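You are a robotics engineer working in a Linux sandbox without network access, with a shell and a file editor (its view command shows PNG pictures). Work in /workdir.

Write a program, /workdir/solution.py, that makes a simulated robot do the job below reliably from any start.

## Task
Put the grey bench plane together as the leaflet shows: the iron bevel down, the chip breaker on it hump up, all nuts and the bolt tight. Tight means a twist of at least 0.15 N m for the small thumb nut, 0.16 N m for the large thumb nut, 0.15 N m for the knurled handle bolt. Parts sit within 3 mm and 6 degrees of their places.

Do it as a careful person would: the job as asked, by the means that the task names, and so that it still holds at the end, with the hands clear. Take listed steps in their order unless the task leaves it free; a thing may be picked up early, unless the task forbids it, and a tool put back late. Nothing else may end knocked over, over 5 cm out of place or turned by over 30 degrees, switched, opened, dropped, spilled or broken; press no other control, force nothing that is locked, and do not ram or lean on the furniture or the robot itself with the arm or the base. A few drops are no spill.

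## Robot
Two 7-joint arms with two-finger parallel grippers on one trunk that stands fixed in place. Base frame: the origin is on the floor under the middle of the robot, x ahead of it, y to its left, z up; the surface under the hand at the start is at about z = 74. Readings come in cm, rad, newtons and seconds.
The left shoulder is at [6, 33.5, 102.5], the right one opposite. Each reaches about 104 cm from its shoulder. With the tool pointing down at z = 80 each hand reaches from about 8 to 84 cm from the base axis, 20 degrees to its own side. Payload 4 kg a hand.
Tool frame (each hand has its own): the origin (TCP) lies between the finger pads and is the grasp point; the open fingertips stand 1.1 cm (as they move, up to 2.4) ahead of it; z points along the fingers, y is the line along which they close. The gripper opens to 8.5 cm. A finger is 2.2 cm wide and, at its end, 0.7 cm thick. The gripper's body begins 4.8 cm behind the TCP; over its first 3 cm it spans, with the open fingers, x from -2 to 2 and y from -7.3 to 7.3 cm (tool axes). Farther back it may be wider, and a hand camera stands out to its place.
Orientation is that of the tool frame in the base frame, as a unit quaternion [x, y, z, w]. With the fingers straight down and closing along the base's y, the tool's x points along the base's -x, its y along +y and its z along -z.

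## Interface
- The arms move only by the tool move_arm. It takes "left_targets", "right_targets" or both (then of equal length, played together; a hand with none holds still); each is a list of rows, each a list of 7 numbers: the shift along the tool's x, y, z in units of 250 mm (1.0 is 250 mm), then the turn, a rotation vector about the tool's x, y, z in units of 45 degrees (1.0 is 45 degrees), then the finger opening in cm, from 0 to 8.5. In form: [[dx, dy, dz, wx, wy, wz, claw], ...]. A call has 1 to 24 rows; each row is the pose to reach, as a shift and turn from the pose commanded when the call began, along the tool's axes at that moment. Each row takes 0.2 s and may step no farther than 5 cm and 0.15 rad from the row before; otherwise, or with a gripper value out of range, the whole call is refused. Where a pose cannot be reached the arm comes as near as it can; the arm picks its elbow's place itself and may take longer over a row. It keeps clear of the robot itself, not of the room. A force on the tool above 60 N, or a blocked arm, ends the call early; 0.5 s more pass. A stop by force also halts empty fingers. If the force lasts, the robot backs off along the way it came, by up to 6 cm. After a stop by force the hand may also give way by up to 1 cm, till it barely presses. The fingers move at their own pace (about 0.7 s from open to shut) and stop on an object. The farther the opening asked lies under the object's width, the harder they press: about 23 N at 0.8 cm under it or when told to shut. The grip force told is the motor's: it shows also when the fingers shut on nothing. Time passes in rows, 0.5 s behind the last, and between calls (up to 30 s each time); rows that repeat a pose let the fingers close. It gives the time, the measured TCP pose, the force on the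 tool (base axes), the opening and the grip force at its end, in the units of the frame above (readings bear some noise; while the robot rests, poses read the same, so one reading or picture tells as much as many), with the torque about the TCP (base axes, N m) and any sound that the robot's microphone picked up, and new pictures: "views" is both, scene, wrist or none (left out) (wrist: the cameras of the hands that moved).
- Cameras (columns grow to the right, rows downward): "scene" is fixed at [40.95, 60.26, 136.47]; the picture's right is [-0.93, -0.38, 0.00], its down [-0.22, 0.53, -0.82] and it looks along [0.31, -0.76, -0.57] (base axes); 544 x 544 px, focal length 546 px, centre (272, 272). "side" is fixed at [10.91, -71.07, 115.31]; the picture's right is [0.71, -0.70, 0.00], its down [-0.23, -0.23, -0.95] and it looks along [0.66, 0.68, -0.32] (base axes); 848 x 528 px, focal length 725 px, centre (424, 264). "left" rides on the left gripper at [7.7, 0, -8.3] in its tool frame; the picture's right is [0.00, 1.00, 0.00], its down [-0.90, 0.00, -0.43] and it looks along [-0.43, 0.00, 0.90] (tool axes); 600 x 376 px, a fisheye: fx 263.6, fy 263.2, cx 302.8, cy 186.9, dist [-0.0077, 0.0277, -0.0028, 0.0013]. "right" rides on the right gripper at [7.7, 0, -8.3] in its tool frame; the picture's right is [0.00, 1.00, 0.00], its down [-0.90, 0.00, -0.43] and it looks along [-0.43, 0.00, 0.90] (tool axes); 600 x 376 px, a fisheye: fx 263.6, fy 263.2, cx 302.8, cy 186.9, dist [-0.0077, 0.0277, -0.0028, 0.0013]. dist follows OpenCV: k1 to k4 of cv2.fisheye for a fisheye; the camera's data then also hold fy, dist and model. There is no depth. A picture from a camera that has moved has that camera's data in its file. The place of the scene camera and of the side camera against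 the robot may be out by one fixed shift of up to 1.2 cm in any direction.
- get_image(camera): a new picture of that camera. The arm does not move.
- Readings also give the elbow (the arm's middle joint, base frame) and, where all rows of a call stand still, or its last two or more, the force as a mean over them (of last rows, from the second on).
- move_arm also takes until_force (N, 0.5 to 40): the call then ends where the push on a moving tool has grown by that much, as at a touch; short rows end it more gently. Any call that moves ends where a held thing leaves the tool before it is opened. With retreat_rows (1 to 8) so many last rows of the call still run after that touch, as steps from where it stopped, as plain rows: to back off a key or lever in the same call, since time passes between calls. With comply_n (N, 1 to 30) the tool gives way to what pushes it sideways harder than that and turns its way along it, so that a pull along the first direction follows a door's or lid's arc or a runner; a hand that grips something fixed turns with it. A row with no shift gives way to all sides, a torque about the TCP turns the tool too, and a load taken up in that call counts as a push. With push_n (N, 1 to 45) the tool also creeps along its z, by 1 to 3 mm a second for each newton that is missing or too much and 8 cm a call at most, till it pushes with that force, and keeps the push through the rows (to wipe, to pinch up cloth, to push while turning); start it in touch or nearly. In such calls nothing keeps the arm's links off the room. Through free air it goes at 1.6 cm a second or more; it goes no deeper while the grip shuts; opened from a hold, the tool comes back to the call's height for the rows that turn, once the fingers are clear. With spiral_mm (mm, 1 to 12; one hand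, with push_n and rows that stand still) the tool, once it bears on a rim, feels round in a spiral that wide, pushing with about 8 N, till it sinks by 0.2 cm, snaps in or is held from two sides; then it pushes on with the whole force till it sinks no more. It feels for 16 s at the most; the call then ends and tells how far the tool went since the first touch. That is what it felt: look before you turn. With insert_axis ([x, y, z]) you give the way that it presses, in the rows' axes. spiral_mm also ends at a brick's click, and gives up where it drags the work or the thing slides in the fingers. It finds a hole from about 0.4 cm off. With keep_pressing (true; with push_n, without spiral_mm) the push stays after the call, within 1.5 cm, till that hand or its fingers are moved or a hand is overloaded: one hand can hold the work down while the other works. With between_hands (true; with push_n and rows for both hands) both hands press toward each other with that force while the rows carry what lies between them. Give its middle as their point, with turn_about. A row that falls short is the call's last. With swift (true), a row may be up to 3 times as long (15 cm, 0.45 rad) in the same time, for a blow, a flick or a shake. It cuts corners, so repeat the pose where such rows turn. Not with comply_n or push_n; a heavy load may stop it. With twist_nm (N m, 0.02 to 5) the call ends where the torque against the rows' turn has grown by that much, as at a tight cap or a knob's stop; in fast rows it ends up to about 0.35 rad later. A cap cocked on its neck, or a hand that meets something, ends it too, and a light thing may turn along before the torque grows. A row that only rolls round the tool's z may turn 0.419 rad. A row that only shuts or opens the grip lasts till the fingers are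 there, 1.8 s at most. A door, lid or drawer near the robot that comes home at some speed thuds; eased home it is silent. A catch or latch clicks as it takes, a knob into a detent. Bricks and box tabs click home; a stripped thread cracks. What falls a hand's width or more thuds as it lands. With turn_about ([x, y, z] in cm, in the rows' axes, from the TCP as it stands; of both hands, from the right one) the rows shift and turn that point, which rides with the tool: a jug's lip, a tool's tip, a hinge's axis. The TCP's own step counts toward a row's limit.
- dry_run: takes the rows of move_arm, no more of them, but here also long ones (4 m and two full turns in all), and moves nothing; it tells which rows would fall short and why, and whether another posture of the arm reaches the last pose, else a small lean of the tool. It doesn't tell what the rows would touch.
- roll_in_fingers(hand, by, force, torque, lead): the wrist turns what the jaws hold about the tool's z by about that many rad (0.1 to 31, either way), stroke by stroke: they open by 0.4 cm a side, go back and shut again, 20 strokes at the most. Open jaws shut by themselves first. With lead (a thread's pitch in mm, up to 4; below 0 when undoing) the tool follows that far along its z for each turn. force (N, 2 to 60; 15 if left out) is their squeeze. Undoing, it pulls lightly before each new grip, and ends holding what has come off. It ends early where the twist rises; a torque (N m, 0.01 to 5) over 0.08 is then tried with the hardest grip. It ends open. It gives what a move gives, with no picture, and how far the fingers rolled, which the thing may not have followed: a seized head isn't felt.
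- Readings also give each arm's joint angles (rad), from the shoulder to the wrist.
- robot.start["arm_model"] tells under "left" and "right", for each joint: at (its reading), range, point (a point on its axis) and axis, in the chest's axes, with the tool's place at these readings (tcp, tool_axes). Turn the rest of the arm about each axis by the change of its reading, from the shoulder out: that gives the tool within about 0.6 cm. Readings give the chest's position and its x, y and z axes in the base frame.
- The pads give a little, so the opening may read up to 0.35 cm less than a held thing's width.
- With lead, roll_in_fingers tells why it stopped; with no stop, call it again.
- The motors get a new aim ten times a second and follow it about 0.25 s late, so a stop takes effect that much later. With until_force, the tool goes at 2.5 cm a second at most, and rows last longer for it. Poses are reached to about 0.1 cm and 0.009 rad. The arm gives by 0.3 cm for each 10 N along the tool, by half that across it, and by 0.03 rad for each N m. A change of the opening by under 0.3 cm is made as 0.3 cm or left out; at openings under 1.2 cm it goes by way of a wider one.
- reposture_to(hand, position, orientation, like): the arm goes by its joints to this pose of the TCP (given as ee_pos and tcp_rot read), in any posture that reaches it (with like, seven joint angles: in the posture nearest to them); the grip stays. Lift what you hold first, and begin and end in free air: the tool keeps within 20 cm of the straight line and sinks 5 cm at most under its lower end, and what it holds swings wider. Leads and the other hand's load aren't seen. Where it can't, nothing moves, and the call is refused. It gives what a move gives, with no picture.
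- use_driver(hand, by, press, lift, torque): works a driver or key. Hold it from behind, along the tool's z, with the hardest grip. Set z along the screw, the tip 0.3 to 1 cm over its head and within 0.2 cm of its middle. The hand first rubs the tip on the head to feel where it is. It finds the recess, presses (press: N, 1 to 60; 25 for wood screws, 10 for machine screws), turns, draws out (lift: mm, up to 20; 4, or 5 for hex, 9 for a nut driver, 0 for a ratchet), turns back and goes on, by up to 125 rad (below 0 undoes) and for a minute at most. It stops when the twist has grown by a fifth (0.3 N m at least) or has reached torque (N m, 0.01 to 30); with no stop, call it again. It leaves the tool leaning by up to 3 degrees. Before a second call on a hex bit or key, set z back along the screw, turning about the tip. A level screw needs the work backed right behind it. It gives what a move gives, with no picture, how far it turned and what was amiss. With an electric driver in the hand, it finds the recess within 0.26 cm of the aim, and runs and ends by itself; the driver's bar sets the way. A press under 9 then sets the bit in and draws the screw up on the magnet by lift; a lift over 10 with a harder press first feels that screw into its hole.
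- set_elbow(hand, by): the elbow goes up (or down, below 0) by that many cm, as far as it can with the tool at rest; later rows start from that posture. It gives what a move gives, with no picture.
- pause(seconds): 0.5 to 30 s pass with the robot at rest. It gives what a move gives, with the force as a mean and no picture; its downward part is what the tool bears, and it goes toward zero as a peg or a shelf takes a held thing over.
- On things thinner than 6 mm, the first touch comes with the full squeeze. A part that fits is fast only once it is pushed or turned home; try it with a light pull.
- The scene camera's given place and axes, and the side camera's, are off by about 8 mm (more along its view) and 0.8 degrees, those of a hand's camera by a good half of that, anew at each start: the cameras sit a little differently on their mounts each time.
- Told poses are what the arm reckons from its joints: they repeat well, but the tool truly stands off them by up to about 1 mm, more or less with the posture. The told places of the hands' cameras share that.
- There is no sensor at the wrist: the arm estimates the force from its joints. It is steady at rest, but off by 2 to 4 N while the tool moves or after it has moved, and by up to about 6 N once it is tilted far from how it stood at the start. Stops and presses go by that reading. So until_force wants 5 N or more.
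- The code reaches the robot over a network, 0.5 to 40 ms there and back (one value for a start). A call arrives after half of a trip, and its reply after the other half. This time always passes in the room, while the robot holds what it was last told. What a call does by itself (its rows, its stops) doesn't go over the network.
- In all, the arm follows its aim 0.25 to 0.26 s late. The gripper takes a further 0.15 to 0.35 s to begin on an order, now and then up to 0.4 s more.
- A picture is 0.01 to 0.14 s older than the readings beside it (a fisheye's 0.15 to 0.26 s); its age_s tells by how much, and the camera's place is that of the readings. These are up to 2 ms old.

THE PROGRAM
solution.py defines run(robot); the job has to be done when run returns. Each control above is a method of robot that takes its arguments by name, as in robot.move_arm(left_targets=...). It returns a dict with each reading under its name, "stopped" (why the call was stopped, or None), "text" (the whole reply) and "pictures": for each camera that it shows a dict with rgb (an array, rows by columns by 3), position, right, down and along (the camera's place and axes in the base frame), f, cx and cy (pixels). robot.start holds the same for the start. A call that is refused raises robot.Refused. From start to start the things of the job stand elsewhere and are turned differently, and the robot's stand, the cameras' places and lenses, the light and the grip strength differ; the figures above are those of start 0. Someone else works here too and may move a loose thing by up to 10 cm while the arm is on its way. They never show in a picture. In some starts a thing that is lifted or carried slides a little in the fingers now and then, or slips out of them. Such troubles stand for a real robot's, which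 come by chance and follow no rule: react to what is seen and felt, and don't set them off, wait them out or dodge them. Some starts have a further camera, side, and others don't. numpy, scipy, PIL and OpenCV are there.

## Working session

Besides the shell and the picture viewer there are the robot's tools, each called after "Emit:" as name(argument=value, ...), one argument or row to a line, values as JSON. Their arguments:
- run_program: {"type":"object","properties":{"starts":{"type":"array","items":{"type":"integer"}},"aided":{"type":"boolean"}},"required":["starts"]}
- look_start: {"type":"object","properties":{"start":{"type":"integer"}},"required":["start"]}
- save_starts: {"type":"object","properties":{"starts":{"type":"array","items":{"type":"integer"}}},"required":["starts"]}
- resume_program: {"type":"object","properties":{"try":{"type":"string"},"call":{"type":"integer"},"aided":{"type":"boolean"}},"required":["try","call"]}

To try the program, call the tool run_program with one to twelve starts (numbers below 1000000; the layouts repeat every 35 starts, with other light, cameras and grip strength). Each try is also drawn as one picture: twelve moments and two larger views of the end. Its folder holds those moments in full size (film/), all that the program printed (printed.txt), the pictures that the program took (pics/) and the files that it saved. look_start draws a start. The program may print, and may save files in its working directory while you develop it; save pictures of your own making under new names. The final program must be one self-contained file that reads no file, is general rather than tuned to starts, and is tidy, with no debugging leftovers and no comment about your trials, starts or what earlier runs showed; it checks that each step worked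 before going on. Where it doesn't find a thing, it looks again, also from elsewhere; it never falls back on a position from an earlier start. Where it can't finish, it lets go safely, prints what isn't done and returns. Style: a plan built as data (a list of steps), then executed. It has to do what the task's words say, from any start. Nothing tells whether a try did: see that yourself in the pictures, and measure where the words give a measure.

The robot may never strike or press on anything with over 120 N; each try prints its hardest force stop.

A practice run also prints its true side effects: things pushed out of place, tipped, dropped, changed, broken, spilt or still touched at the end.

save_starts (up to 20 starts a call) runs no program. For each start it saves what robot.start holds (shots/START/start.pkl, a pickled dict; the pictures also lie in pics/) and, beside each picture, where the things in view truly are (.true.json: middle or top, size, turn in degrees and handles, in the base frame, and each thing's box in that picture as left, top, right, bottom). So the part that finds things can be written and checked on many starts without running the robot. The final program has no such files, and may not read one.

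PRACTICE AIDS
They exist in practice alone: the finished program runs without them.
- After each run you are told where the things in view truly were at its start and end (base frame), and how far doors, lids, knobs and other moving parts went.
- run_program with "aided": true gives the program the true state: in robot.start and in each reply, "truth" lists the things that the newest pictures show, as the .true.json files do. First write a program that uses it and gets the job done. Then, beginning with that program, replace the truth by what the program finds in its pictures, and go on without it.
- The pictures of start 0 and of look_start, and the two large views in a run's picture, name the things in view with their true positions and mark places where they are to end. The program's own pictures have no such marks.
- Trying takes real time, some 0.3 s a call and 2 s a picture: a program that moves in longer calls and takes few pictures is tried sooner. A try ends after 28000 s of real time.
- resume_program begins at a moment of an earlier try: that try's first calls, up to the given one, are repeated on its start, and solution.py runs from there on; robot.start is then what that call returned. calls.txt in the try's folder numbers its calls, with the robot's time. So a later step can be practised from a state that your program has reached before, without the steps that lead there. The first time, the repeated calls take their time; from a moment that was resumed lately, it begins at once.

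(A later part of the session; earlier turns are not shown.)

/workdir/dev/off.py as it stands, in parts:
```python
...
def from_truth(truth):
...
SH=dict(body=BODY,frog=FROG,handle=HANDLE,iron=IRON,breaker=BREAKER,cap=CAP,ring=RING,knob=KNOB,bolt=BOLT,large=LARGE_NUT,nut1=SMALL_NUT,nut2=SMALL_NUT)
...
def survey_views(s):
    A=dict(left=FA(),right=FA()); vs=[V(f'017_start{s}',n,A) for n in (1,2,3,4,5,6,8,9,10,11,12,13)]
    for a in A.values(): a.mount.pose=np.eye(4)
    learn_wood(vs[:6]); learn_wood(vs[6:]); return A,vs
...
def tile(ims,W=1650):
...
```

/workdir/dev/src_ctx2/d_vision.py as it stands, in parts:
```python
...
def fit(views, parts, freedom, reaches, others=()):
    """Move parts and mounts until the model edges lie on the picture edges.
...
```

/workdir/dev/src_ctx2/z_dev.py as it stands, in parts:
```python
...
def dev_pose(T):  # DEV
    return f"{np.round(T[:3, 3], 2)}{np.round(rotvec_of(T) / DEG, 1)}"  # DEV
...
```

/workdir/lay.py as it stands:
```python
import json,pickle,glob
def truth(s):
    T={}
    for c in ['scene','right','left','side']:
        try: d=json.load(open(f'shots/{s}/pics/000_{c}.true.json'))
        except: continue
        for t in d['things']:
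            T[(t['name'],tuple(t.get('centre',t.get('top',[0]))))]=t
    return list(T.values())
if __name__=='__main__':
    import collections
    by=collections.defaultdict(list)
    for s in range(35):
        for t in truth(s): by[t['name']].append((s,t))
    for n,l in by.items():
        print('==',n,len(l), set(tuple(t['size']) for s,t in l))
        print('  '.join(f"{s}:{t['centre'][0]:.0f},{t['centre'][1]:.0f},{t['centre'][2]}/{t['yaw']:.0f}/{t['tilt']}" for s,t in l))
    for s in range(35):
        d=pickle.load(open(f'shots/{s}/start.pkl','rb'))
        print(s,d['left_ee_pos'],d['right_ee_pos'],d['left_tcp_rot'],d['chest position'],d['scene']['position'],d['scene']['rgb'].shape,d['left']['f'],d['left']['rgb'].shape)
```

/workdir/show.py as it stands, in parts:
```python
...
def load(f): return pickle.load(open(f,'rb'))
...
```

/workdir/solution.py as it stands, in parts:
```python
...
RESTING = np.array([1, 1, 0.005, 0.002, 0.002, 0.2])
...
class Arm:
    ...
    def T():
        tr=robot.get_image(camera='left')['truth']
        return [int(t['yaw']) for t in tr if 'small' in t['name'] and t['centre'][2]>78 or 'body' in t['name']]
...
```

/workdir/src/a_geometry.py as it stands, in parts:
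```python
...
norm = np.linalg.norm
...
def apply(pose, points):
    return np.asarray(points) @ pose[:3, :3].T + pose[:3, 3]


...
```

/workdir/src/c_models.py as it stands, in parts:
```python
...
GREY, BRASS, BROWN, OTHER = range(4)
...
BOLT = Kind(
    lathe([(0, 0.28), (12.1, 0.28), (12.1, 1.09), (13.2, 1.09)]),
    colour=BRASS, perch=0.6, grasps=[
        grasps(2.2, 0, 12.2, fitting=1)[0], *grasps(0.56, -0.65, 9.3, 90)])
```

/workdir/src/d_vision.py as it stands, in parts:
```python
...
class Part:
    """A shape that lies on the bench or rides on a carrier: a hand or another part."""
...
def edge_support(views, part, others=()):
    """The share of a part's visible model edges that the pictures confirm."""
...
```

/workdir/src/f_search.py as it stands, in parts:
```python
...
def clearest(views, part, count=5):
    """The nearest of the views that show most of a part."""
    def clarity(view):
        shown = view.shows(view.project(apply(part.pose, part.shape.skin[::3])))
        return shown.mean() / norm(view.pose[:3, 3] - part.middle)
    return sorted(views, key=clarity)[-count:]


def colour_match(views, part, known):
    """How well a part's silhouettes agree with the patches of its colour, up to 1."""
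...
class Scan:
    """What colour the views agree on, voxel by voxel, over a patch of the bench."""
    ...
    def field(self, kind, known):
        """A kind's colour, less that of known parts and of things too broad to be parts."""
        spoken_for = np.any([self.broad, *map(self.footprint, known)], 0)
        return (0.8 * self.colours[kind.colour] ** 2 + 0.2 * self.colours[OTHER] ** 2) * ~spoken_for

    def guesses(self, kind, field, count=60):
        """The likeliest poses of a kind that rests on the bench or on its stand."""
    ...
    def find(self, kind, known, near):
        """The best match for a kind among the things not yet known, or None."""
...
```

```bash
cd /workdir && cat > /tmp/t5.py <<'EOF'
exec(open('/workdir/dev/off.py').read()); cv2.setNumThreads(1)
import os
for S in map(int,sys.argv[1:]):
  A,vs=survey_views(S); T=from_truth(truth(S%35)); t0=time.time()
  P,ms,g=pickle.load(open(f'/workdir/dev/det{S}.pkl','rb'))
  for a,m in zip(A.values(),ms): a.mount.pose=m
  sc=Scan(vs,*WORKSPACE); print('scan',time.time()-t0)
  known=[Part(SH[n],p) for n,p in P.items() if n!='bolt']
  same=[p for p in known if p.shape.colour==BRASS]
  f=sc.field(BOLT,same); gs=sc.guesses(BOLT,f)
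  print(S,'truth',dev_pose(T['bolt'].pose),len(gs),[ (i,dev_pose(q)) for i,q in enumerate(gs) if norm(apply(q,BOLT.middle)-T['bolt'].middle)<3])
  print([round(q[2,2],1) for q in gs])
  p=sc.find(BOLT,known,known[0].middle)
  for m,s,q in sc.fits: print('   ',round(m,2),round(s,2),dev_pose(q.pose))
  b=T['bolt']; cv=clearest(vs,b); fit(cv,[b],{b:(b.pose,RESTING)},[6,3,2,1.5],known); print('true fit',edge_support(cv,b,known),colour_match(cv,b,known),dev_pose(b.pose))
EOF
OMP_NUM_THREADS=1 timeout 280 python /tmp/t5.py 37 50 53 & OMP_NUM_THREADS=1 timeout 280 python /tmp/t5.py 54 62 68 > /tmp/o2.txt; wait; cat /tmp/o2.txt
```

```text
scan 8.080411911010742
37 truth [ 61.  -38.5  74.6][0. 0. 0.] 21 [(0, '[ 61.2 -38.4  74.6][ 0. -0.  0.]')]
[np.float64(1.0), np.float64(-1.0), np.float64(1.0), np.float64(1.0), np.float64(-1.0), np.float64(-1.0), np.float64(-1.0), np.float64(-1.0), np.float64(1.0), np.float64(1.0), np.float64(1.0), np.float64(-1.0), np.float64(0.1), np.float64(-1.0), np.float64(-1.0), np.float64(1.0), np.float64(-1.0), np.float64(-1.0), np.float64(0.1), np.float64(-1.0), np.float64(-1.0)]
   find 0.75 0.41 [99.53 28.99 74.27][ 68.8  65.  -73.5]
    0.75 0.41 [99.53 28.99 74.27][ 68.8  65.  -73.5]
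    0.45 0.03 [30.4  52.22 87.2 ][  0. 180.   0.]
    0.65 0.23 [98.62 16.06 74.6 ][-0. -0.  0.]
    0.53 0.07 [31.33 39.98 87.2 ][  0. 180.   0.]
    0.62 0.15 [31.06 37.91 74.  ][ 0.  -0.   0.2]
    0.62 0.15 [32.51 35.66 74.  ][ 0.   0.  -0.2]
    0.54 0.06 [32.21 35.08 87.2 ][ -0.1 180.   -0. ]
    0.65 0.15 [ 30.05 -31.34  87.2 ][  0. 180.  -0.]
    0.52 0.18 [30.99 38.1  73.79][-0.3 -0.7  6.7]
    0.45 0.09 [31.97 35.34 73.89][-3.2 -0.6  6.6]
    0.48 0.13 [32.75 35.11 87.12][ -10.9 -177.8   -5.6]
    0.5 0.11 [ 30.31 -31.99  87.45][ -28.3 -177.3   -5.2]
true fit 0.49099156 0.47064663734641493 [ 61.17 -38.6   74.6 ][ 0.  0. -0.]
scan 8.52660346031189
50 truth [ 71.  -38.5  74.6][0. 0. 0.] 14 [(0, '[ 71.2 -38.4  74.6][ 0. -0.  0.]')]
[np.float64(1.0), np.float64(-1.0), np.float64(-1.0), np.float64(1.0), np.float64(1.0), np.float64(0.1), np.float64(1.0), np.float64(-1.0), np.float64(-1.0), np.float64(-1.0), np.float64(-1.0), np.float64(-1.0), np.float64(-1.0), np.float64(1.0)]
   find 0.99 0.64 [ 71.02 -38.48  74.6 ][0.  0.  0.1]
    0.99 0.64 [ 71.02 -38.48  74.6 ][0.  0.  0.1]
    0.42 0.12 [48.12 53.02 74.27][-122.8    0.4  131.2]
    0.38 0.04 [ 39.26 -42.45  87.2 ][  0.1 180.   -0. ]
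    0.54 0.22 [41.78 53.03 74.6 ][-0.  0. -0.]
    0.44 0.06 [35.59 53.02 87.2 ][  -0. -180.    0.]
    0.44 0.05 [35.59 53.79 74.  ][-0.  0. -0.]
    0.4 0.13 [ 98.22 -50.48  87.2 ][  0. 180.   0.]
    0.58 0.09 [86.86 18.63 74.6 ][ 0.   0.  -0.1]
    0.33 0.06 [35.08 53.5  88.52][ -1.3 174.2   0.4]
    0.35 0.08 [34.75 52.58 73.93][-7.9  5.5 10.7]
    0.37 0.06 [100.74 -51.08  87.47][  15.1 -168.2  -18.2]
    0.55 0.18 [85.47 19.37 75.62][ 3.6  5.8 -9.5]
true fit 0.6444859 0.4391631223280373 [ 71.02 -38.48  74.6 ][0.  0.  0.1]
scan 8.0662362575531
53 truth [ 76.  -28.5  74.6][0. 0. 0.] 13 [(0, '[ 76.  -28.4  74.6][ 0. -0.  0.]')]
[np.float64(1.0), np.float64(1.0), np.float64(1.0), np.float64(-1.0), np.float64(1.0), np.float64(-1.0), np.float64(1.0), np.float64(-1.0), np.float64(1.0), np.float64(-1.0), np.float64(-1.0), np.float64(-1.0), np.float64(1.0)]
   find 0.94 0.61 [ 75.95 -28.42  74.6 ][ 0.   0.  -0.2]
    0.31 0.05 [99.05 41.53 87.2 ][ -0.1 180.    0. ]
    0.94 0.61 [ 75.95 -28.42  74.6 ][ 0.   0.  -0.2]
    0.54 0.18 [83.08  2.28 87.2 ][   0. -180.    0.]
    0.4 0.04 [ 98.77 -52.96  74.6 ][-0.  0. -0.]
    0.66 0.23 [84.75 13.67 87.2 ][  -0.1 -180.    -0. ]
    0.49 0.12 [82.8  -3.16 87.2 ][   0.1 -180.     0. ]
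    0.52 0.12 [83.79  6.88 87.2 ][ -0.2 180.    0. ]
    0.45 0.08 [36.18 52.06 74.6 ][0. 0. 0.]
    0.58 0.19 [82.91 14.47 90.74][-40.4 173.9  -8.6]
    0.58 0.2 [81.73 -6.17 91.31][-22.2 174.3  21.7]
    0.59 0.2 [83.51  0.33 86.85][ -11.3 -150.7  -83. ]
    0.45 0.15 [35.55 50.98 76.56][-6.2  4.1 14.5]
true fit 0.6083933 0.4341334209540965 [ 75.95 -28.42  74.6 ][ 0.   0.  -0.2]
scan 8.651729345321655
54 truth [ 66.  -38.5  74.6][0. 0. 0.] 21 [(2, '[ 66.  -38.4  74.6][ 0. -0.  0.]')]
[np.float64(1.0), np.float64(-1.0), np.float64(1.0), np.float64(1.0), np.float64(-1.0), np.float64(1.0), np.float64(-1.0), np.float64(-1.0), np.float64(-1.0), np.float64(-1.0), np.float64(-1.0), np.float64(1.0), np.float64(-1.0), np.float64(1.0), np.float64(-1.0), np.float64(1.0), np.float64(-1.0), np.float64(-1.0), np.float64(-1.0), np.float64(-1.0), np.float64(-1.0)]
   find 0.67 0.27 [ 98.84 -21.82  87.2 ][  -0.2 -180.     0. ]
    0.37 0.04 [48.07 52.73 87.2 ][   0. -180.    0.]
    0.44 0.05 [ 34.04 -35.36  87.2 ][   0. -180.   -0.]
    0.45 0.05 [34.09 31.41 87.2 ][  -0. -180.   -0.]
    0.67 0.27 [ 98.84 -21.82  87.2 ][  -0.2 -180.     0. ]
    0.49 0.04 [33.93 24.22 87.2 ][  0.1 180.   -0. ]
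    0.54 0.08 [33.87 -0.96 87.2 ][  -0. -180.    0.]
    0.47 0.05 [92.24 32.48 74.6 ][-0. -0.  0.]
    0.57 0.08 [82.53 20.91 74.6 ][ 0.  -0.  -0.1]
    0.41 0.04 [35.01 16.88 86.69][-63.2 104.5  75.1]
    0.46 0.05 [34.23 -8.68 86.53][-53.7 108.8  77. ]
    0.36 0.03 [93.07 32.5  75.24][  8.5 -16.   -9.6]
    0.55 0.18 [80.35 22.21 74.76][  5.5   8.3 -26.1]
true fit 0.6943539 0.3611817479395604 [ 66.02 -38.45  74.6 ][ 0.  -0.  -0.4]
scan 8.206274509429932
62 truth [ 66.  -28.5  74.6][0. 0. 0.] 27 [(0, '[ 66.  -28.4  74.6][ 0. -0.  0.]')]
[np.float64(1.0), np.float64(-1.0), np.float64(1.0), np.float64(1.0), np.float64(1.0), np.float64(1.0), np.float64(-1.0), np.float64(1.0), np.float64(1.0), np.float64(-1.0), np.float64(1.0), np.float64(1.0), np.float64(1.0), np.float64(-1.0), np.float64(1.0), np.float64(-1.0), np.float64(1.0), np.float64(-1.0), np.float64(1.0), np.float64(-1.0), np.float64(-1.0), np.float64(-1.0), np.float64(-1.0), np.float64(-1.0), np.float64(1.0), np.float64(-1.0), np.float64(-1.0)]
   find 0.64 0.26 [80.97 21.52 74.85][ 7.  10.7 15.2]
    0.5 0.07 [ 34.08 -24.3   87.2 ][  -0.1 -180.    -0. ]
    0.55 0.14 [ 99.8  -13.91  74.6 ][-0.   0.  -0.1]
    0.52 0.05 [ 33.85 -13.48  87.2 ][   0. -180.   -0.]
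    0.63 0.19 [98.87 30.68 87.2 ][ -0.1 180.   -0. ]
    0.6 0.16 [ 99.17 -20.08  87.2 ][  0.2 180.    0. ]
    0.49 0.07 [33.47 47.76 74.6 ][-0.  0.  0.]
    0.58 0.13 [ 98.69 -16.7   87.2 ][  -0.1 -180.    -0. ]
    0.61 0.11 [83.43 20.17 74.6 ][ 0.   0.  -0.2]
    0.47 0.16 [ 99.08 -25.49  87.68][-65.4 142.5  34.7]
    0.44 0.1 [31.71 47.86 74.8 ][ -0.6   8.2 -10.6]
    0.45 0.12 [ 98.7  -16.68  87.74][-35.7 171.9 -11.6]
    0.64 0.26 [80.97 21.52 74.85][ 7.  10.7 15.2]
true fit 0.7309517 0.5077436369665678 [ 65.96 -28.57  74.6 ][-0.   0.   0.5]
scan 7.156505823135376
68 truth [ 61.  -23.5  74.6][0. 0. 0.] 28 [(2, '[ 60.8 -23.6  74.6][ 0. -0.  0.]')]
[np.float64(-1.0), np.float64(1.0), np.float64(1.0), np.float64(0.1), np.float64(0.1), np.float64(1.0), np.float64(0.1), np.float64(0.1), np.float64(0.1), np.float64(-1.0), np.float64(0.1), np.float64(1.0), np.float64(-1.0), np.float64(-1.0), np.float64(0.1), np.float64(-1.0), np.float64(-1.0), np.float64(1.0), np.float64(0.1), np.float64(-1.0), np.float64(-1.0), np.float64(-1.0), np.float64(0.1), np.float64(-1.0), np.float64(-1.0), np.float64(-1.0), np.float64(-1.0), np.float64(-1.0)]
   find 0.88 0.56 [70.64 23.15 74.27][-74.   61.3  79.1]
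    0.42 0.08 [ 29.29 -34.46  87.2 ][  0. 180.   0.]
    0.38 0.05 [91.26 44.56 87.2 ][  -0. -180.    0.]
    0.88 0.56 [70.64 23.15 74.27][-74.   61.3  79.1]
    0.47 0.05 [ 29.08 -26.75  87.2 ][  -0. -180.   -0.]
    0.53 0.05 [28.99  0.15 87.2 ][   0. -180.   -0.]
    0.56 0.08 [29.01  5.17 87.2 ][  -0.1 -180.    -0. ]
    0.74 0.44 [73.88  0.56 74.28][-71.1  63.4  76. ]
    0.71 0.2 [73.41 12.98 87.2 ][  0.3 180.    0. ]
    0.45 0.03 [33.96 -4.97 89.76][-65.7 148.   66.3]
    0.51 0.09 [31.15  8.05 85.26][ 56.7 -96.5  71.2]
    0.7 0.44 [73.39  0.9  76.39][-87.1  53.1  52.6]
    0.53 0.17 [74.51 14.08 87.47][   0.4 -173.1   10.5]
true fit 0.3784643 0.37920899372904693 [ 60.9 -23.4  74.6][-0.  -0.  -0.4]
```

```bash
cd /workdir && ls /tmp/*.py | head -50; ls runs/024_start164 runs/020_start164 | head -40; awk '/^def run/,0' solution.py | cut -c1-260
```

```text
/tmp/e.py
/tmp/e2.py
/tmp/t.py
/tmp/t1.py
/tmp/t2.py
/tmp/t3.py
/tmp/t4.py
/tmp/t5.py
runs/020_start164:
calls.txt
film
film.png
pics
printed.txt
solution.py
watchdog.txt

runs/024_start164:
calls.txt
film
film.png
pics
printed.txt
solution.py
watchdog.txt
def run(robot):
    dev_watchdog(1500)
    A=Arm(robot,'left'); A.claw=2.8
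    def T():
        tr=robot.get_image(camera='left')['truth']
        return [int(t['yaw']) for t in tr if 'small' in t['name'] and t['centre'][2]>78 or 'body' in t['name']]
    def strokes(a,claw,n=1,step=.4):
        k=int(np.ceil(a/step)); b=int(np.ceil(a/.4)); arc=lambda k:[A.aim@turn(-Z*a*i/k) for i in range(k+1)]
        return A.follow((arc(b)+arc(k)[::-1])*n,([2.8]*(b+1)+[claw]*(k+1))*n,touching=True)
    print(T()); assert len(T())==2
    A.grip(2.8); A.follow([A.aim@turn(-Z*.4*i) for i in (1,2)],touching=True)
    def t(): return round(A.reply['time_s'])
    def reset():
        for i in range(6):
            A.grip(2.8); c=A.aim; y=T()[1]; A.grip(0); A.follow([c@turn(-Z*.4*i) for i in (1,2,3)],touching=True); A.grip(2.8); A.follow([c@turn(-Z*.4*i) for i in (2,1,0)],touching=True)
            if abs(T()[1]-y)>20: return print('loosened',i)
        print('stuck')
    def impact(n):
        c=A.aim; back=[c@turn(-Z*.4*i) for i in range(7)]
        for _ in range(n): A.follow(back+back[::-1][1:],[3.6]*7+[0]*6,touching=True)
    for name,f in (('fast',lambda:strokes(.8,0,3)),('slow',lambda:strokes(1.6,0,1,.04)),('long',lambda:strokes(2.4,0,2)),('impact',lambda:impact(2))):
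        out=[t()]
        for i in range(6): f(); out.append(np.diff(T())[0])
        print(name,*out,t(),A.squeeze); reset()
```

```bash
cd /workdir && awk '/^def screw/{f=1} f&&/^def run/{g=1} g' runs/018_start59/solution.py | cut -c1-240; echo ----; cut -c1-200 runs/018_start59/printed.txt | head -70; cat runs/018_start59/log.txt 2>/dev/null | cut -c1-200 | head -70
```

```text
def run0(robot):
    dev_watchdog(900)
    L=A=Arm(robot,'left'); R=Arm(robot,'right'); P=from_truth(robot.start['truth']); B=P['body']
    print(R.reposture(R.home),R.joints-R.posture(R.pose),R.reply['time_s'],L.reposture(pointing_down(45,20,104,-2)),L.joints-L.posture(L.pose),L.reply['time_s'])
    calibrate(L,P); P={**from_truth(robot.get_image(camera='left')['truth']),**P}
    ang=L.mount.pose[0,3]*1000; d=np.array([np.cos(ang),np.sin(ang),0]); print('dir',d)
    S=shift(-12.21)
    def rel(n): return dev_pose(inverse(B.pose@S)@P[n].pose)
    for n,G,w,z in (('ring',.15,3.14,.5),('knob',2.3,3.56,1.3)):
        pick(L,P,n,shift(z=G)@yawed(-90),w,up=9); P[n].place=P[n].place@turn(-Z*90*DEG)
        hover(L,P,n,'body',S@shift(z=7.22),.8,90)
        A.slide(d*.25); A.slide(-Z*2,.25,until_force=6); dev_say(A,'rim '+rel(n))
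        if A.stopped:
            A.follow([A.aim],push_n=8,spiral_mm=4); dev_say(A,'spiral '+rel(n)); A.aim=A.pose
        down(L,P,n,'body',S@shift(z=z),w+1,9); tr(robot,L,'knob','body')
    n='nut1'; pick(L,P,n,shift(z=.6)@yawed(-90),2.08,up=9); P[n].place=P[n].place@turn(-Z*90*DEG)
    hover(L,P,n,'body',S@shift(z=7.22),.6,90); H=A.pose
    for off in (.26,.2,.15,.1,.05,0):
        A.settle(shift(*d*off)@H@turn(-Z*.35)); a=rel(n); A.slide(-Z*1.2,.15,until_force=6); print(off,a,'touch',rel(n),A.force)
        A.slide(-Z*.15,touching=True); A.follow([A.aim@turn(Z*.35),A.aim@turn(Z*.7)],touching=True); print('   turned',rel(n),A.force); z=A.pose[2,3]
        A.slide(Z*.4,touching=True); print('   pulled',rel(n),A.force,A.stopped)
        if A.pose[2,3]-z<.13: break
        A.slide(Z*.4,.1,until_force=8)
    A.slide(-Z*.25,touching=True); A.follow([A.aim@turn(Z*.35)],touching=True)
    screw(L,P,n,2.08,1.2,6.5,['small']); A.line(A.aim@shift(z=4)); c=A.aim; A.line(c@turn(-Z*.2))
    for rows in (2,2,2,2,5,5,5,5):
        A.grip(0); A.follow([c@turn(Z*t) for t in np.linspace(-.2,.2,rows+1)[1:]],touching=True); t=A.torque[2]; q=A.squeeze; A.grip(2.8); print(rows,q,round(t,2),round(t-A.torque[2],2)); A.follow([c@turn(-Z*.2)])
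    tr(robot,L,'small','body'); A.slide(Z*5)
def run(robot):
    import contextlib
    with open('log.txt','w',1) as f, contextlib.redirect_stdout(f): run0(robot)
----
Traceback (most recent call last):
  File "solution.py", line 764, in run
    with open('log.txt','w',1) as f, contextlib.redirect_stdout(f): run0(robot)
                                                                    ~~~~^^^^^^^
  File "solution.py", line 758, in run0
    screw(L,P,n,2.08,1.2,6.5,['small']); A.line(A.aim@shift(z=4)); c=A.aim; A.line(c@turn(-Z*.2))
    ~~~~~^^^^^^^^^^^^^^^^^^^^^^^^^^^^^^
  File "solution.py", line 731, in screw
    z=min(tot/6.28*.125,.5); A.follow(arc(a,-a)); A.grip(claw); A.follow(arc(-a,a)); t1=A.torque; f=A.force; A.grip(w+.7); tot+=2*a
                             ~~~~~~~~^^^^^^^^^^^
  File "solution.py", line 578, in follow
    self.note(self.robot.move_arm(**{f"{self.hand}_targets": rows}, **options))
              ~~~~~~~~~~~~~~~~~~~^^^^^^^^^^^^^^^^^^^^^^^^^^^^^^^^^^^^^^^^^^^^^
Refused: row 1 steps farther than a row can; nothing moved
True [ 0.085  0.008  0.103 -0.005 -0.002 -0.001  0.019] 8.0 True [-0.029 -0.009 -0.024  0.013  0.006 -0.005  0.001] 11.7
mount [ 0.46  0.12 -0.67][-0.1  0.1 -0.5] [55.39  7.71 73.99][ -0.   -0.  -87.3] 0.85628366
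dir [-0.331 -0.944  0.   ]
ring [38.95 17.59 74.  ][-0. -0. -0.] 0.8402729
ring [38.93 17.63 74.  ][-0.  0. -0.] 0.88031566
35s at [38.86 17.65 76.54] F [-1.1 -0.9  0. ] T [ 0.14 -0.15  0.09] gap 5.65 0.1
37s grip [38.93 17.69 76.58] F [-1.  -0.6 -0.1] T [ 0.03 -0.05  0.07] gap 3.2 44.1
39s lift [38.9  17.64 85.53] F [-0.8  1.6 -2.6] T [-0.37 -0.14  0.05] gap 3.2 43.9
hover err [-0.01 -0.11  0.04][0.  0.1 0.2] dheld [-0.02  0.05 -0.01][ 0.  0. -0.] dbase [-0.02  0.1  -0.09][ 0.  0. -0.] 0.86 0.78
hover err [-0.04 -0.    0.04][0.  0.  0.2] dheld [-0.01  0.   -0.01][ 0.  -0.1 -0. ] dbase [-0.02  0.   -0.02][-0.  0. -0.] 0.86 0.78
48s rim [ 0.07 -0.04  6.07][0.2 0.2 0.2] [54.83 19.88 82.56] F [1.3 2.1 1.2] T [ 0.04 -0.09  0.13] gap 3.2 42.8
54s ring down [54.84 19.88 77.07] F [-1.1  1.1  0.6] T [ 0.   -0.03 -0.02] gap 3.2 43.7 stopped in row 24 (left hand): the force on the tool changed by as much as was asked; the commanded pose now lie
   rest [ 0.08 -0.04  0.08][0.1 0.1 0.2]
  T {'name': 'grey plane body', 'centre': [55.3, 7.7, 77.6], 'yaw': -88.0, 'tilt': 0, 'foot_top_z': [74.0, 81.2]}
  T {'name': 'steel knob ring', 'centre': [54.8, 19.8, 74.9], 'yaw': 124.0, 'tilt': 0, 'foot_top_z': [74.5, 75.3]}
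  T {'name': 'plane knob', 'centre': [40.3, 9.9, 76.6], 'yaw': 135.0, 'tilt': 0, 'foot_top_z': [74.0, 79.2]}
knob [40.4  9.9 74. ][0. 0. 0.] 0.88156223
knob [40.37  9.89 74.  ][0. 0. 0.] 0.9245157
66s at [40.27  9.86 78.73] F [-1.1 -0.2 -0.7] T [-0.01 -0.29 -0.11] gap 6.08 0.0
67s grip [40.25  9.89 78.73] F [-1.3  0.2 -0.2] T [ 0.01 -0.35 -0.18] gap 3.48 43.3
69s lift [40.28  9.88 87.76] F [-2.1  0.3 -2.2] T [-0.03 -0.43 -0.1 ] gap 3.48 43.4
hover err [ 0.02  0.02 -0.01][ 0.1 -0.  -0.2] dheld [-0.01 -0.06  0.01][ 0.1  0.  -0. ] dbase [ 0.06 -0.03 -0.02][0. 0. 0.] 0.85 0.75
76s rim [ 0.25 -0.09  7.35][ 0.1 -0.  -0.2] [54.76 19.61 85.95] F [0.  1.  0.4] T [-0.09 -0.08  0.  ] gap 3.48 44.0 stopped in row 6 (left hand): the force on the tool changed by as much as was asked;
86s spiral [ 0.06 -0.02  1.41][ 0.  -0.4 -0.6] [54.83 19.85 80.02] F [-1.   1.4  1.6] T [-0.18 -0.03 -0.35] gap 3.48 43.8 the left tool went since the first touch: [0.07, 0.24, -5.93] stopped in row 1
87s knob down [54.84 19.85 80.02] F [-1.   1.5  1.8] T [-0.21 -0.03 -0.34] gap 3.48 43.7 stopped in row 3 (left hand): the force on the tool changed by as much as was asked; the commanded pose now lie
   rest [ 0.06 -0.01  0.11][ 0.  -0.4 -0.6]
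  T {'name': 'grey plane body', 'centre': [55.3, 7.7, 77.6], 'yaw': -88.0, 'tilt': 0, 'foot_top_z': [74.0, 81.2]}
  T {'name': 'steel knob ring', 'centre': [54.8, 19.8, 74.9], 'yaw': 124.0, 'tilt': 0, 'foot_top_z': [74.5, 75.3]}
  T {'name': 'plane knob', 'centre': [54.8, 19.8, 77.9], 'yaw': 137.0, 'tilt': 0, 'foot_top_z': [75.3, 80.5]}
nut1 [47.91  9.36 74.  ][0. 0. 0.] 0.88135594
nut1 [47.89  9.38 74.  ][0. 0. 0.] 0.92122805
99s at [47.87  9.34 77.01] F [-0.5  1.1  0.2] T [-0.2  -0.07 -0.11] gap 4.55 0.0
100s grip [47.92  9.33 77.08] F [-0.5  1.3 -1.1] T [-0.12  0.03 -0.11] gap 2.08 43.4
102s lift [47.93  9.31 86.12] F [ 1.4  1.  -0.5] T [-0.06  0.04 -0.22] gap 2.08 43.8
hover err [ 0.06  0.11 -0.03][-0.3  0.4  0.1] dheld [ 0.    0.11 -0.  ][-0.1  0.3  0. ] dbase [-0.01  0.01  0.01][0. 0. 0.] 0.77 0.79
hover err [ 0.03  0.   -0.02][0.  0.1 0. ] dheld [-0.   -0.04 -0.  ][ 0.   0.1 -0. ] dbase [-0.05 -0.   -0.02][-0.   0.   0.1] 0.75 0.76
0.26 [ 0.27 -0.11  7.8 ][-0.3  0.2 20. ] touch [ 0.27 -0.07  7.31][-0.3  0.2 19.9] [-0.7  1.1  0.3]
   turned [ 0.35 -0.04  7.31][ -0.2   0.  -19.7] [-2.7  1.2  3.9]
   pulled [ 0.35 -0.07  7.5 ][ -0.1   0.1 -19.9] [-1.1  0.9 -0.7] None
0.2 [ 0.24 -0.08  7.72][-0.2  0.  19.8] touch [ 0.26 -0.08  7.34][-0.2  0.  19.8] [-1.   0.2 -0.1]
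   turned [ 0.17 -0.01  7.27][  0.2  -0.1 -19.9] [-1.3  3.   0.3]
   pulled [ 0.19 -0.03  7.44][  0.1   0.2 -20.1] [-2.7  3.2 -0.1] None
0.15 [ 0.21 -0.07  7.79][-0.2  0.  20. ] touch [ 0.15 -0.1   7.26][-0.2  0.2 20. ] [ 0.8  1.8 -0.6]
   turned [ 0.19 -0.07  7.25][  0.2   0.3 -19.9] [-1.5  1.3  3.1]
   pulled [ 0.18 -0.08  7.25][  0.1   0.2 -19.9] [ 1.5  0.6 -4.3] None
[([54.8, 19.8, 82.0], -108.0), ([46.8, 16.6, 74.9], -159.0)]
0.6 1.7 tq -0.22 [ 0.4  0.5 -0.9] [([54.8, 19.9, 82.0], 117.0), ([46.8, 16.6, 74.9], -159.0)] 
1.0 1.7 tq 0.17 [-2.   1.4  0.6] [([55.0, 19.9, 81.9], -21.0), ([46.8, 16.6, 74.9], -159.0)] 
```

```bash
cd /workdir && cat > /tmp/t6.py <<'EOF'
import pickle,cv2,numpy as np
ims=[]
for S,n in ((37,2),(37,5),(54,2),(62,3),(53,9),(50,2)):
    p=pickle.load(open(f'/workdir/runs/017_start{S}/v{n:03d}.pkl','rb'))[0]
    ims.append(cv2.resize(p['rgb'][...,::-1],(600,376)))
cv2.imwrite('/tmp/a.png',np.vstack([np.hstack(ims[:3]),np.hstack(ims[3:])]))
EOF
python /tmp/t6.py; python lay.py | grep '^==' | cut -c1-150
```

```text
== grey plane body 35 {(29.6, 6.2, 7.2)}
== plane frog 35 {(9.0, 5.2, 10.2)}
== plane handle 35 {(7.6, 2.4, 11.4)}
== new plane iron 35 {(16.5, 5.1, 0.3)}
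== blued chip breaker 35 {(12.2, 5.1, 0.5)}
== brass lever cap 35 {(10.4, 4.9, 0.9)}
== steel knob ring 35 {(3.2, 3.2, 0.8)}
== plane knob 35 {(3.5, 3.5, 5.2)}
== small thumb nut 70 {(2.1, 2.1, 1.8)}
== knurled handle bolt 35 {(2.2, 2.2, 13.2)}
== large thumb nut 35 {(3.2, 3.2, 1.4)}
== wide chip breaker 20 {(11.8, 5.7, 0.5)}
== plane leaflet 3 {(42.0, 19.3, 26.5)}
== narrow chip breaker 14 {(11.8, 4.1, 0.5)}
== medium chip breaker 6 {(11.8, 5.1, 0.5)}
== oil can 1 {(18.6, 7.8, 18.6)}Traceback (most recent call last):
  File "/workdir/lay.py", line 20, in <module>
    print(s,d['left_ee_pos'],d['right_ee_pos'],d['left_tcp_rot'],d['chest position'],d['scene']['position'],d['scene']['rgb'].shape,d['left']['f'],d['left']['rgb'].shape)
                                                                                     ~^^^^^^^^^
KeyError: 'scene'
```

View /tmp/a.png

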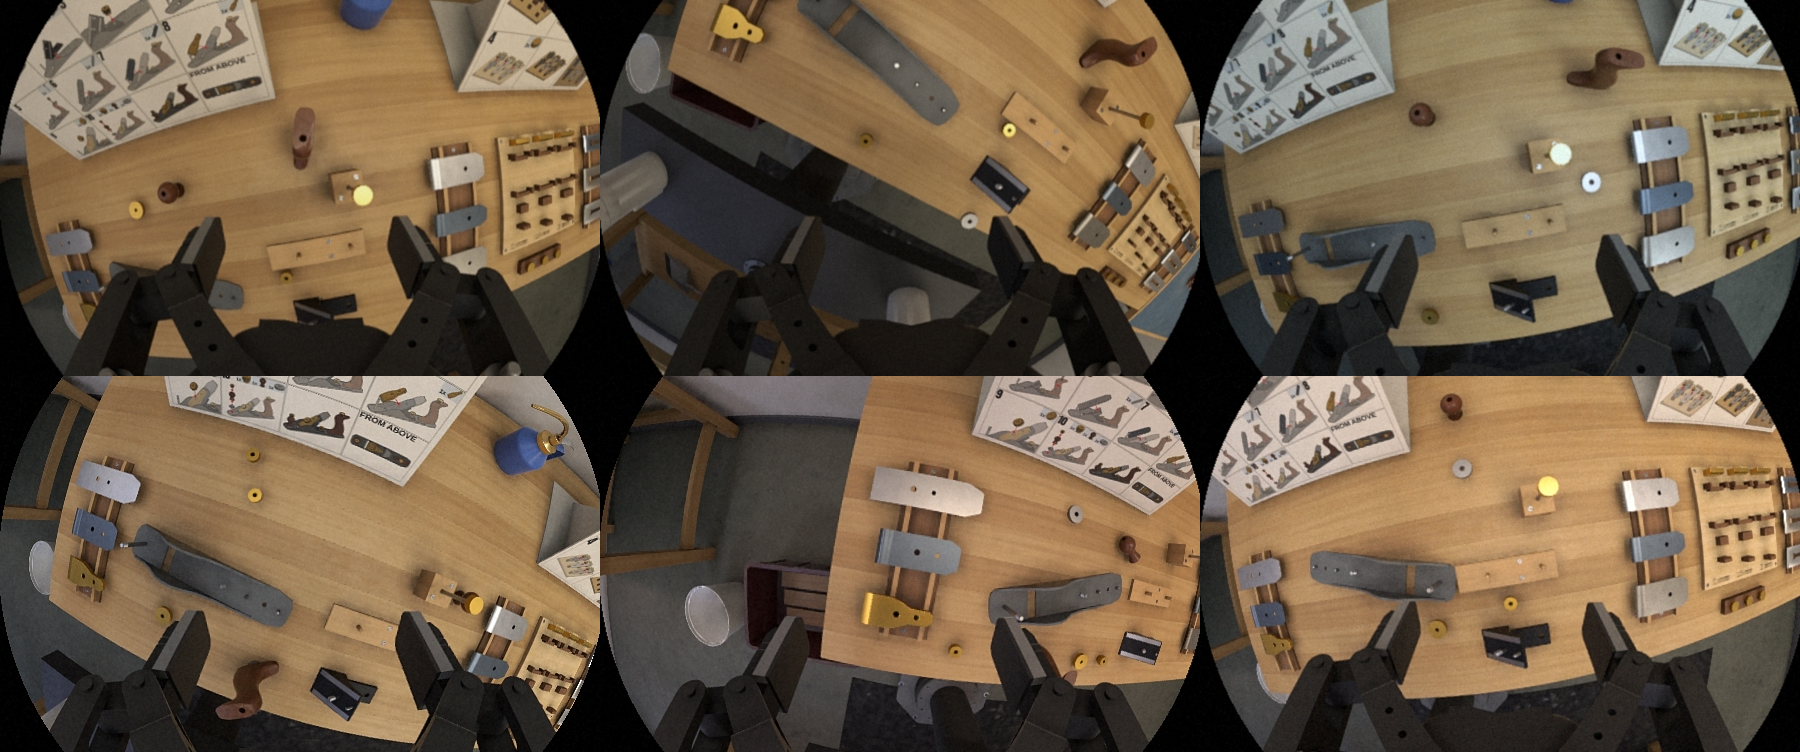

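```bash
cd /workdir && cat > /tmp/t6.py <<'EOF'
exec(open('/workdir/dev/off.py').read())
import json
d=pickle.load(open('/workdir/shots/0/start.pkl','rb'))
ims=[]
for cam,box in (('side',(440,320,620,480)),('scene',(280,200,370,290))):
    p=d[cam]; k=5 if cam=='side' else 9
    im=cv2.resize(p['rgb'][box[1]:box[3],box[0]:box[2],::-1],None,fx=k,fy=k,interpolation=cv2.INTER_CUBIC)
    for z in range(0,9):
        v=np.array([64,-31,74+z])-p['position']; u=p['cx']+p['f']*(v@p['right'])/(v@p['along']); w=p['cy']+p['f']*(v@p['down'])/(v@p['along'])
        cv2.circle(im,(int((u-box[0])*k),int((w-box[1])*k)),3,(0,0,255),-1)
    ims.append(im)
tile(ims,1800)
EOF
OMP_NUM_THREADS=1 timeout 100 python /tmp/t6.py
```

```text
Traceback (most recent call last):
  File "/tmp/t6.py", line 6, in <module>
    p=d[cam]; k=5 if cam=='side' else 9
      ~^^^^^
KeyError: 'side'
```

View /tmp/a.png

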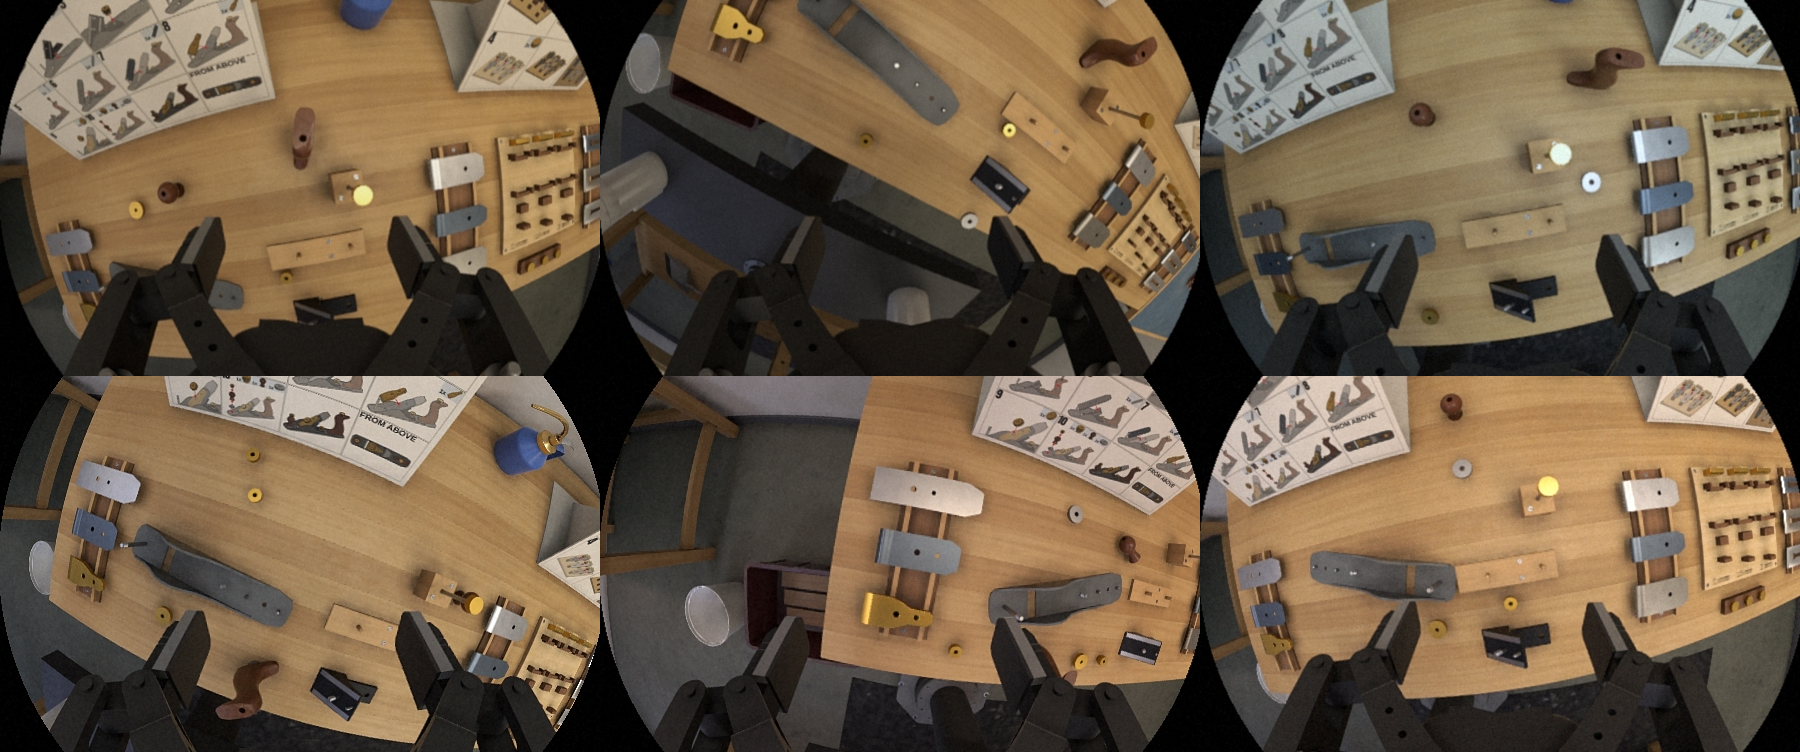

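```bash
cd /workdir && sed -i "s/p=d\[cam\]/p=d['pictures'][cam]/" /tmp/t6.py && OMP_NUM_THREADS=1 timeout 100 python /tmp/t6.py
```

```text
(no output)
```

View /tmp/a.png

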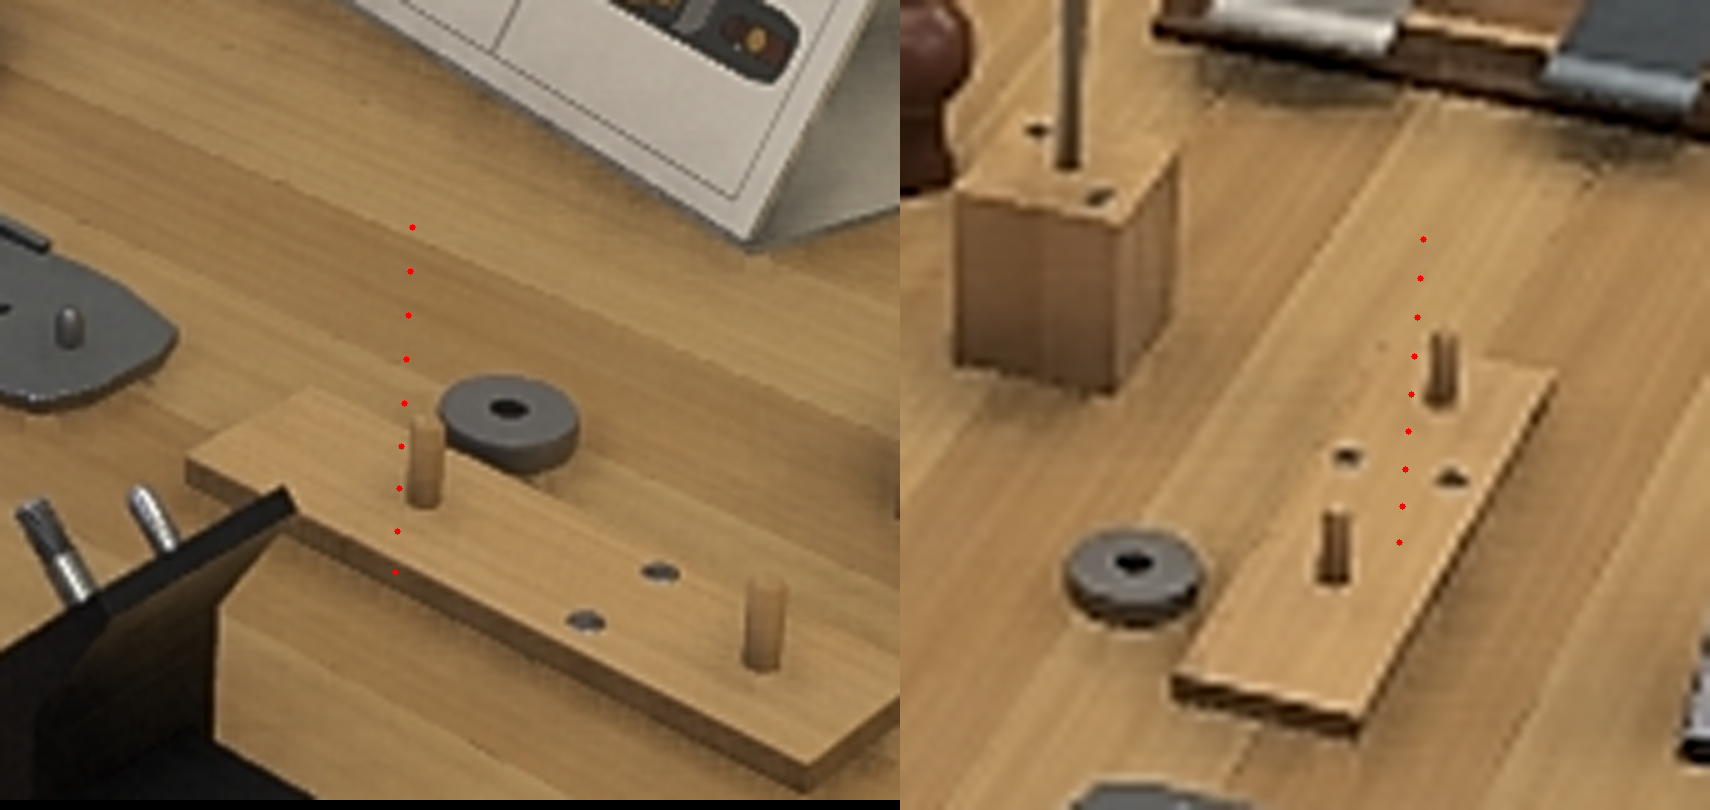

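```bash
cd /workdir; grep -n -i -E "body|lift|grip" runs/008_start3/printed.txt | cut -c1-220 | head -30; echo; cut -c1-200 runs/016_start11/printed.txt | grep -E "down|rest|lift|grip|side|hover" | head -40
```

```text
19:46s grip [59.76 -3.09 76.36] F [ 3.  -0.8  0.2] T [-0.16 -0.01  0.01] gap 6.15 26.8
20:48s lift [59.83 -3.06 80.33] F [ 1.   1.7 -9.2] T [-0.28  0.09  0.13] gap 6.15 26.7

408s grip [63.92 40.01 77.18] F [0.7 0.1 1.9] T [-0.04  0.25  0.11] gap 5.08 36.5
410s lift [63.96 40.01 82.17] F [-0.1 -0.7 -2.1] T [ 0.09 -0.04  0.04] gap 5.08 36.8
side [-0.08  0.02 -0.02][-0.   0.1 -0.3] [3.68 0.06 0.5 ][ 0.2 -0.1 -0.4] 0.6594069
hover err [-0.1  -0.01  0.07][-0.  -0.4 -0.4] dheld [-0.05 -0.05  0.03][-0.1 -0.3 -0. ] dbase [-0.  0.  0.][ 0. -0. -0.] 0.73 0.0
hover err [ 0.05 -0.03  0.  ][-0.   0.2  0.5] dheld [ 0.01 -0.01  0.01][-0.   0.3  0. ] dbase [-0.  0.  0.][ 0.  0. -0.] 0.75 0.0
429s iron down [55.58 14.04 81.54] F [4.5 1.3 0.1] T [-0.18  0.61 -0.63] gap 5.08 36.7 stopped in row 17 (left hand): the force on the tool changed by as much as was asked; the commanded pose now lies
   rest [ 0.07 -0.01  0.39][-0.1  0.2  0.5]
445s grip [54.97 39.28 77.11] F [-0.1  0.8  1.1] T [-0.28 -0.1   0.03] gap 5.08 36.5
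446s lift [54.97 39.3  82.1 ] F [ 2.7 -0.9 -1. ] T [-0.03  0.37  0.06] gap 5.08 36.7
side [-0.14  0.    0.1 ][-0.  -0.1  0.1] [3.68 0.06 0.5 ][ 0.2 -0.1 -0.4] 0.4996941
hover err [-0.14  0.03  0.04][-0.  -0.6 -0.1] dheld [-0.11  0.03  0.02][ 0.  -0.8  0. ] dbase [0. 0. 0.][ 0. -0.  0.] 0.56 0.0
hover err [ 0.03 -0.06 -0.  ][ 0.2 -0.6  0.4] dheld [ 0.04 -0.03  0.02][-0.  -0.3 -0. ] dbase [-0. -0.  0.][ 0. -0.  0.] 0.55 0.0
hover err [-0.    0.04  0.03][ 0.1 -0.1 -0.4] dheld [ 0.01 -0.02  0.01][-0.  -0.2 -0.2] dbase [-0. -0.  0.][ 0. -0.  0.] 0.56 0.0
466s breaker down [55.65 16.31 81.76] F [0.8 1.2 2.5] T [ 0.13  0.35 -0.14] gap 5.08 36.4 stopped in row 9 (left hand): the force on the tool changed by as much as was asked; the commanded pose now li
   rest [0.03 0.05 1.84][ 0.3  0.2 -0.6]
481s grip [45.32 35.42 78.02] F [2.4 0.9 1.5] T [-0.4   0.24  0.14] gap 2.52 37.5
482s lift [45.39 35.48 83.12] F [ 0.7  0.7 -2.2] T [-0.4   0.11  0.03] gap 2.52 37.2
side [ 0.11 -0.   -0.06][-0.   0.1 -0.1] [3.68 0.06 0.5 ][ 0.2 -0.1 -0.4] 0.2807633
hover err [ 0.04 -0.2  -0.02][-0.1 -0.2  0.1] dheld [ 0.04 -0.09  0.  ][ 0.1 -0.1 -0.1] dbase [ 0.04  0.01 -0.01][-0.   0.   0.1] 0.73 0.77
hover err [ 0.04 -0.02  0.03][-0.  -0.4  0.1] dheld [-0.    0.01  0.01][-0.  -0.1 -0. ] dbase [0.01 0.   0.  ][ 0.  -0.  -0.1] 0.75 0.78
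500s cap down [55.62 15.31 83.53] F [ 1.7  0.8 -0.3] T [ 0.01  0.58 -0.3 ] gap 2.48 36.5 stopped in row 10 (left hand): the force on the tool changed by as much as was asked; the commanded pose now li
   rest [-0.04  0.01  1.37][-0.   0.1  0.1]
517s grip [65.61 23.81 76.89] F [-0.6 -0.3  0.8] T [-0.15 -0.06  0.12] gap 3.13 37.0
519s lift [65.67 23.79 84.94] F [ 1.6 -0.2 -1.5] T [-0.13  0.08 -0.01] gap 3.13 36.8
hover err [-0.07  0.01  0.06][-0.  -0.3  0.3] dheld [-0.09 -0.02  0.01][ 0.  0. -0.] dbase [ 0.04 -0.   -0.03][ 0.  -0.   0.2] 0.48 0.43
529s large down [55.68 18.86 82.56] F [-0.1  0.   1.6] T [ 0.11  0.18 -0.06] gap 3.09 37.2 stopped in row 3 (left hand): the force on the tool changed by as much as was asked; the commanded pose now l
   rest [-0.03  0.02  1.93][-0.  -0.3  0.3]
```

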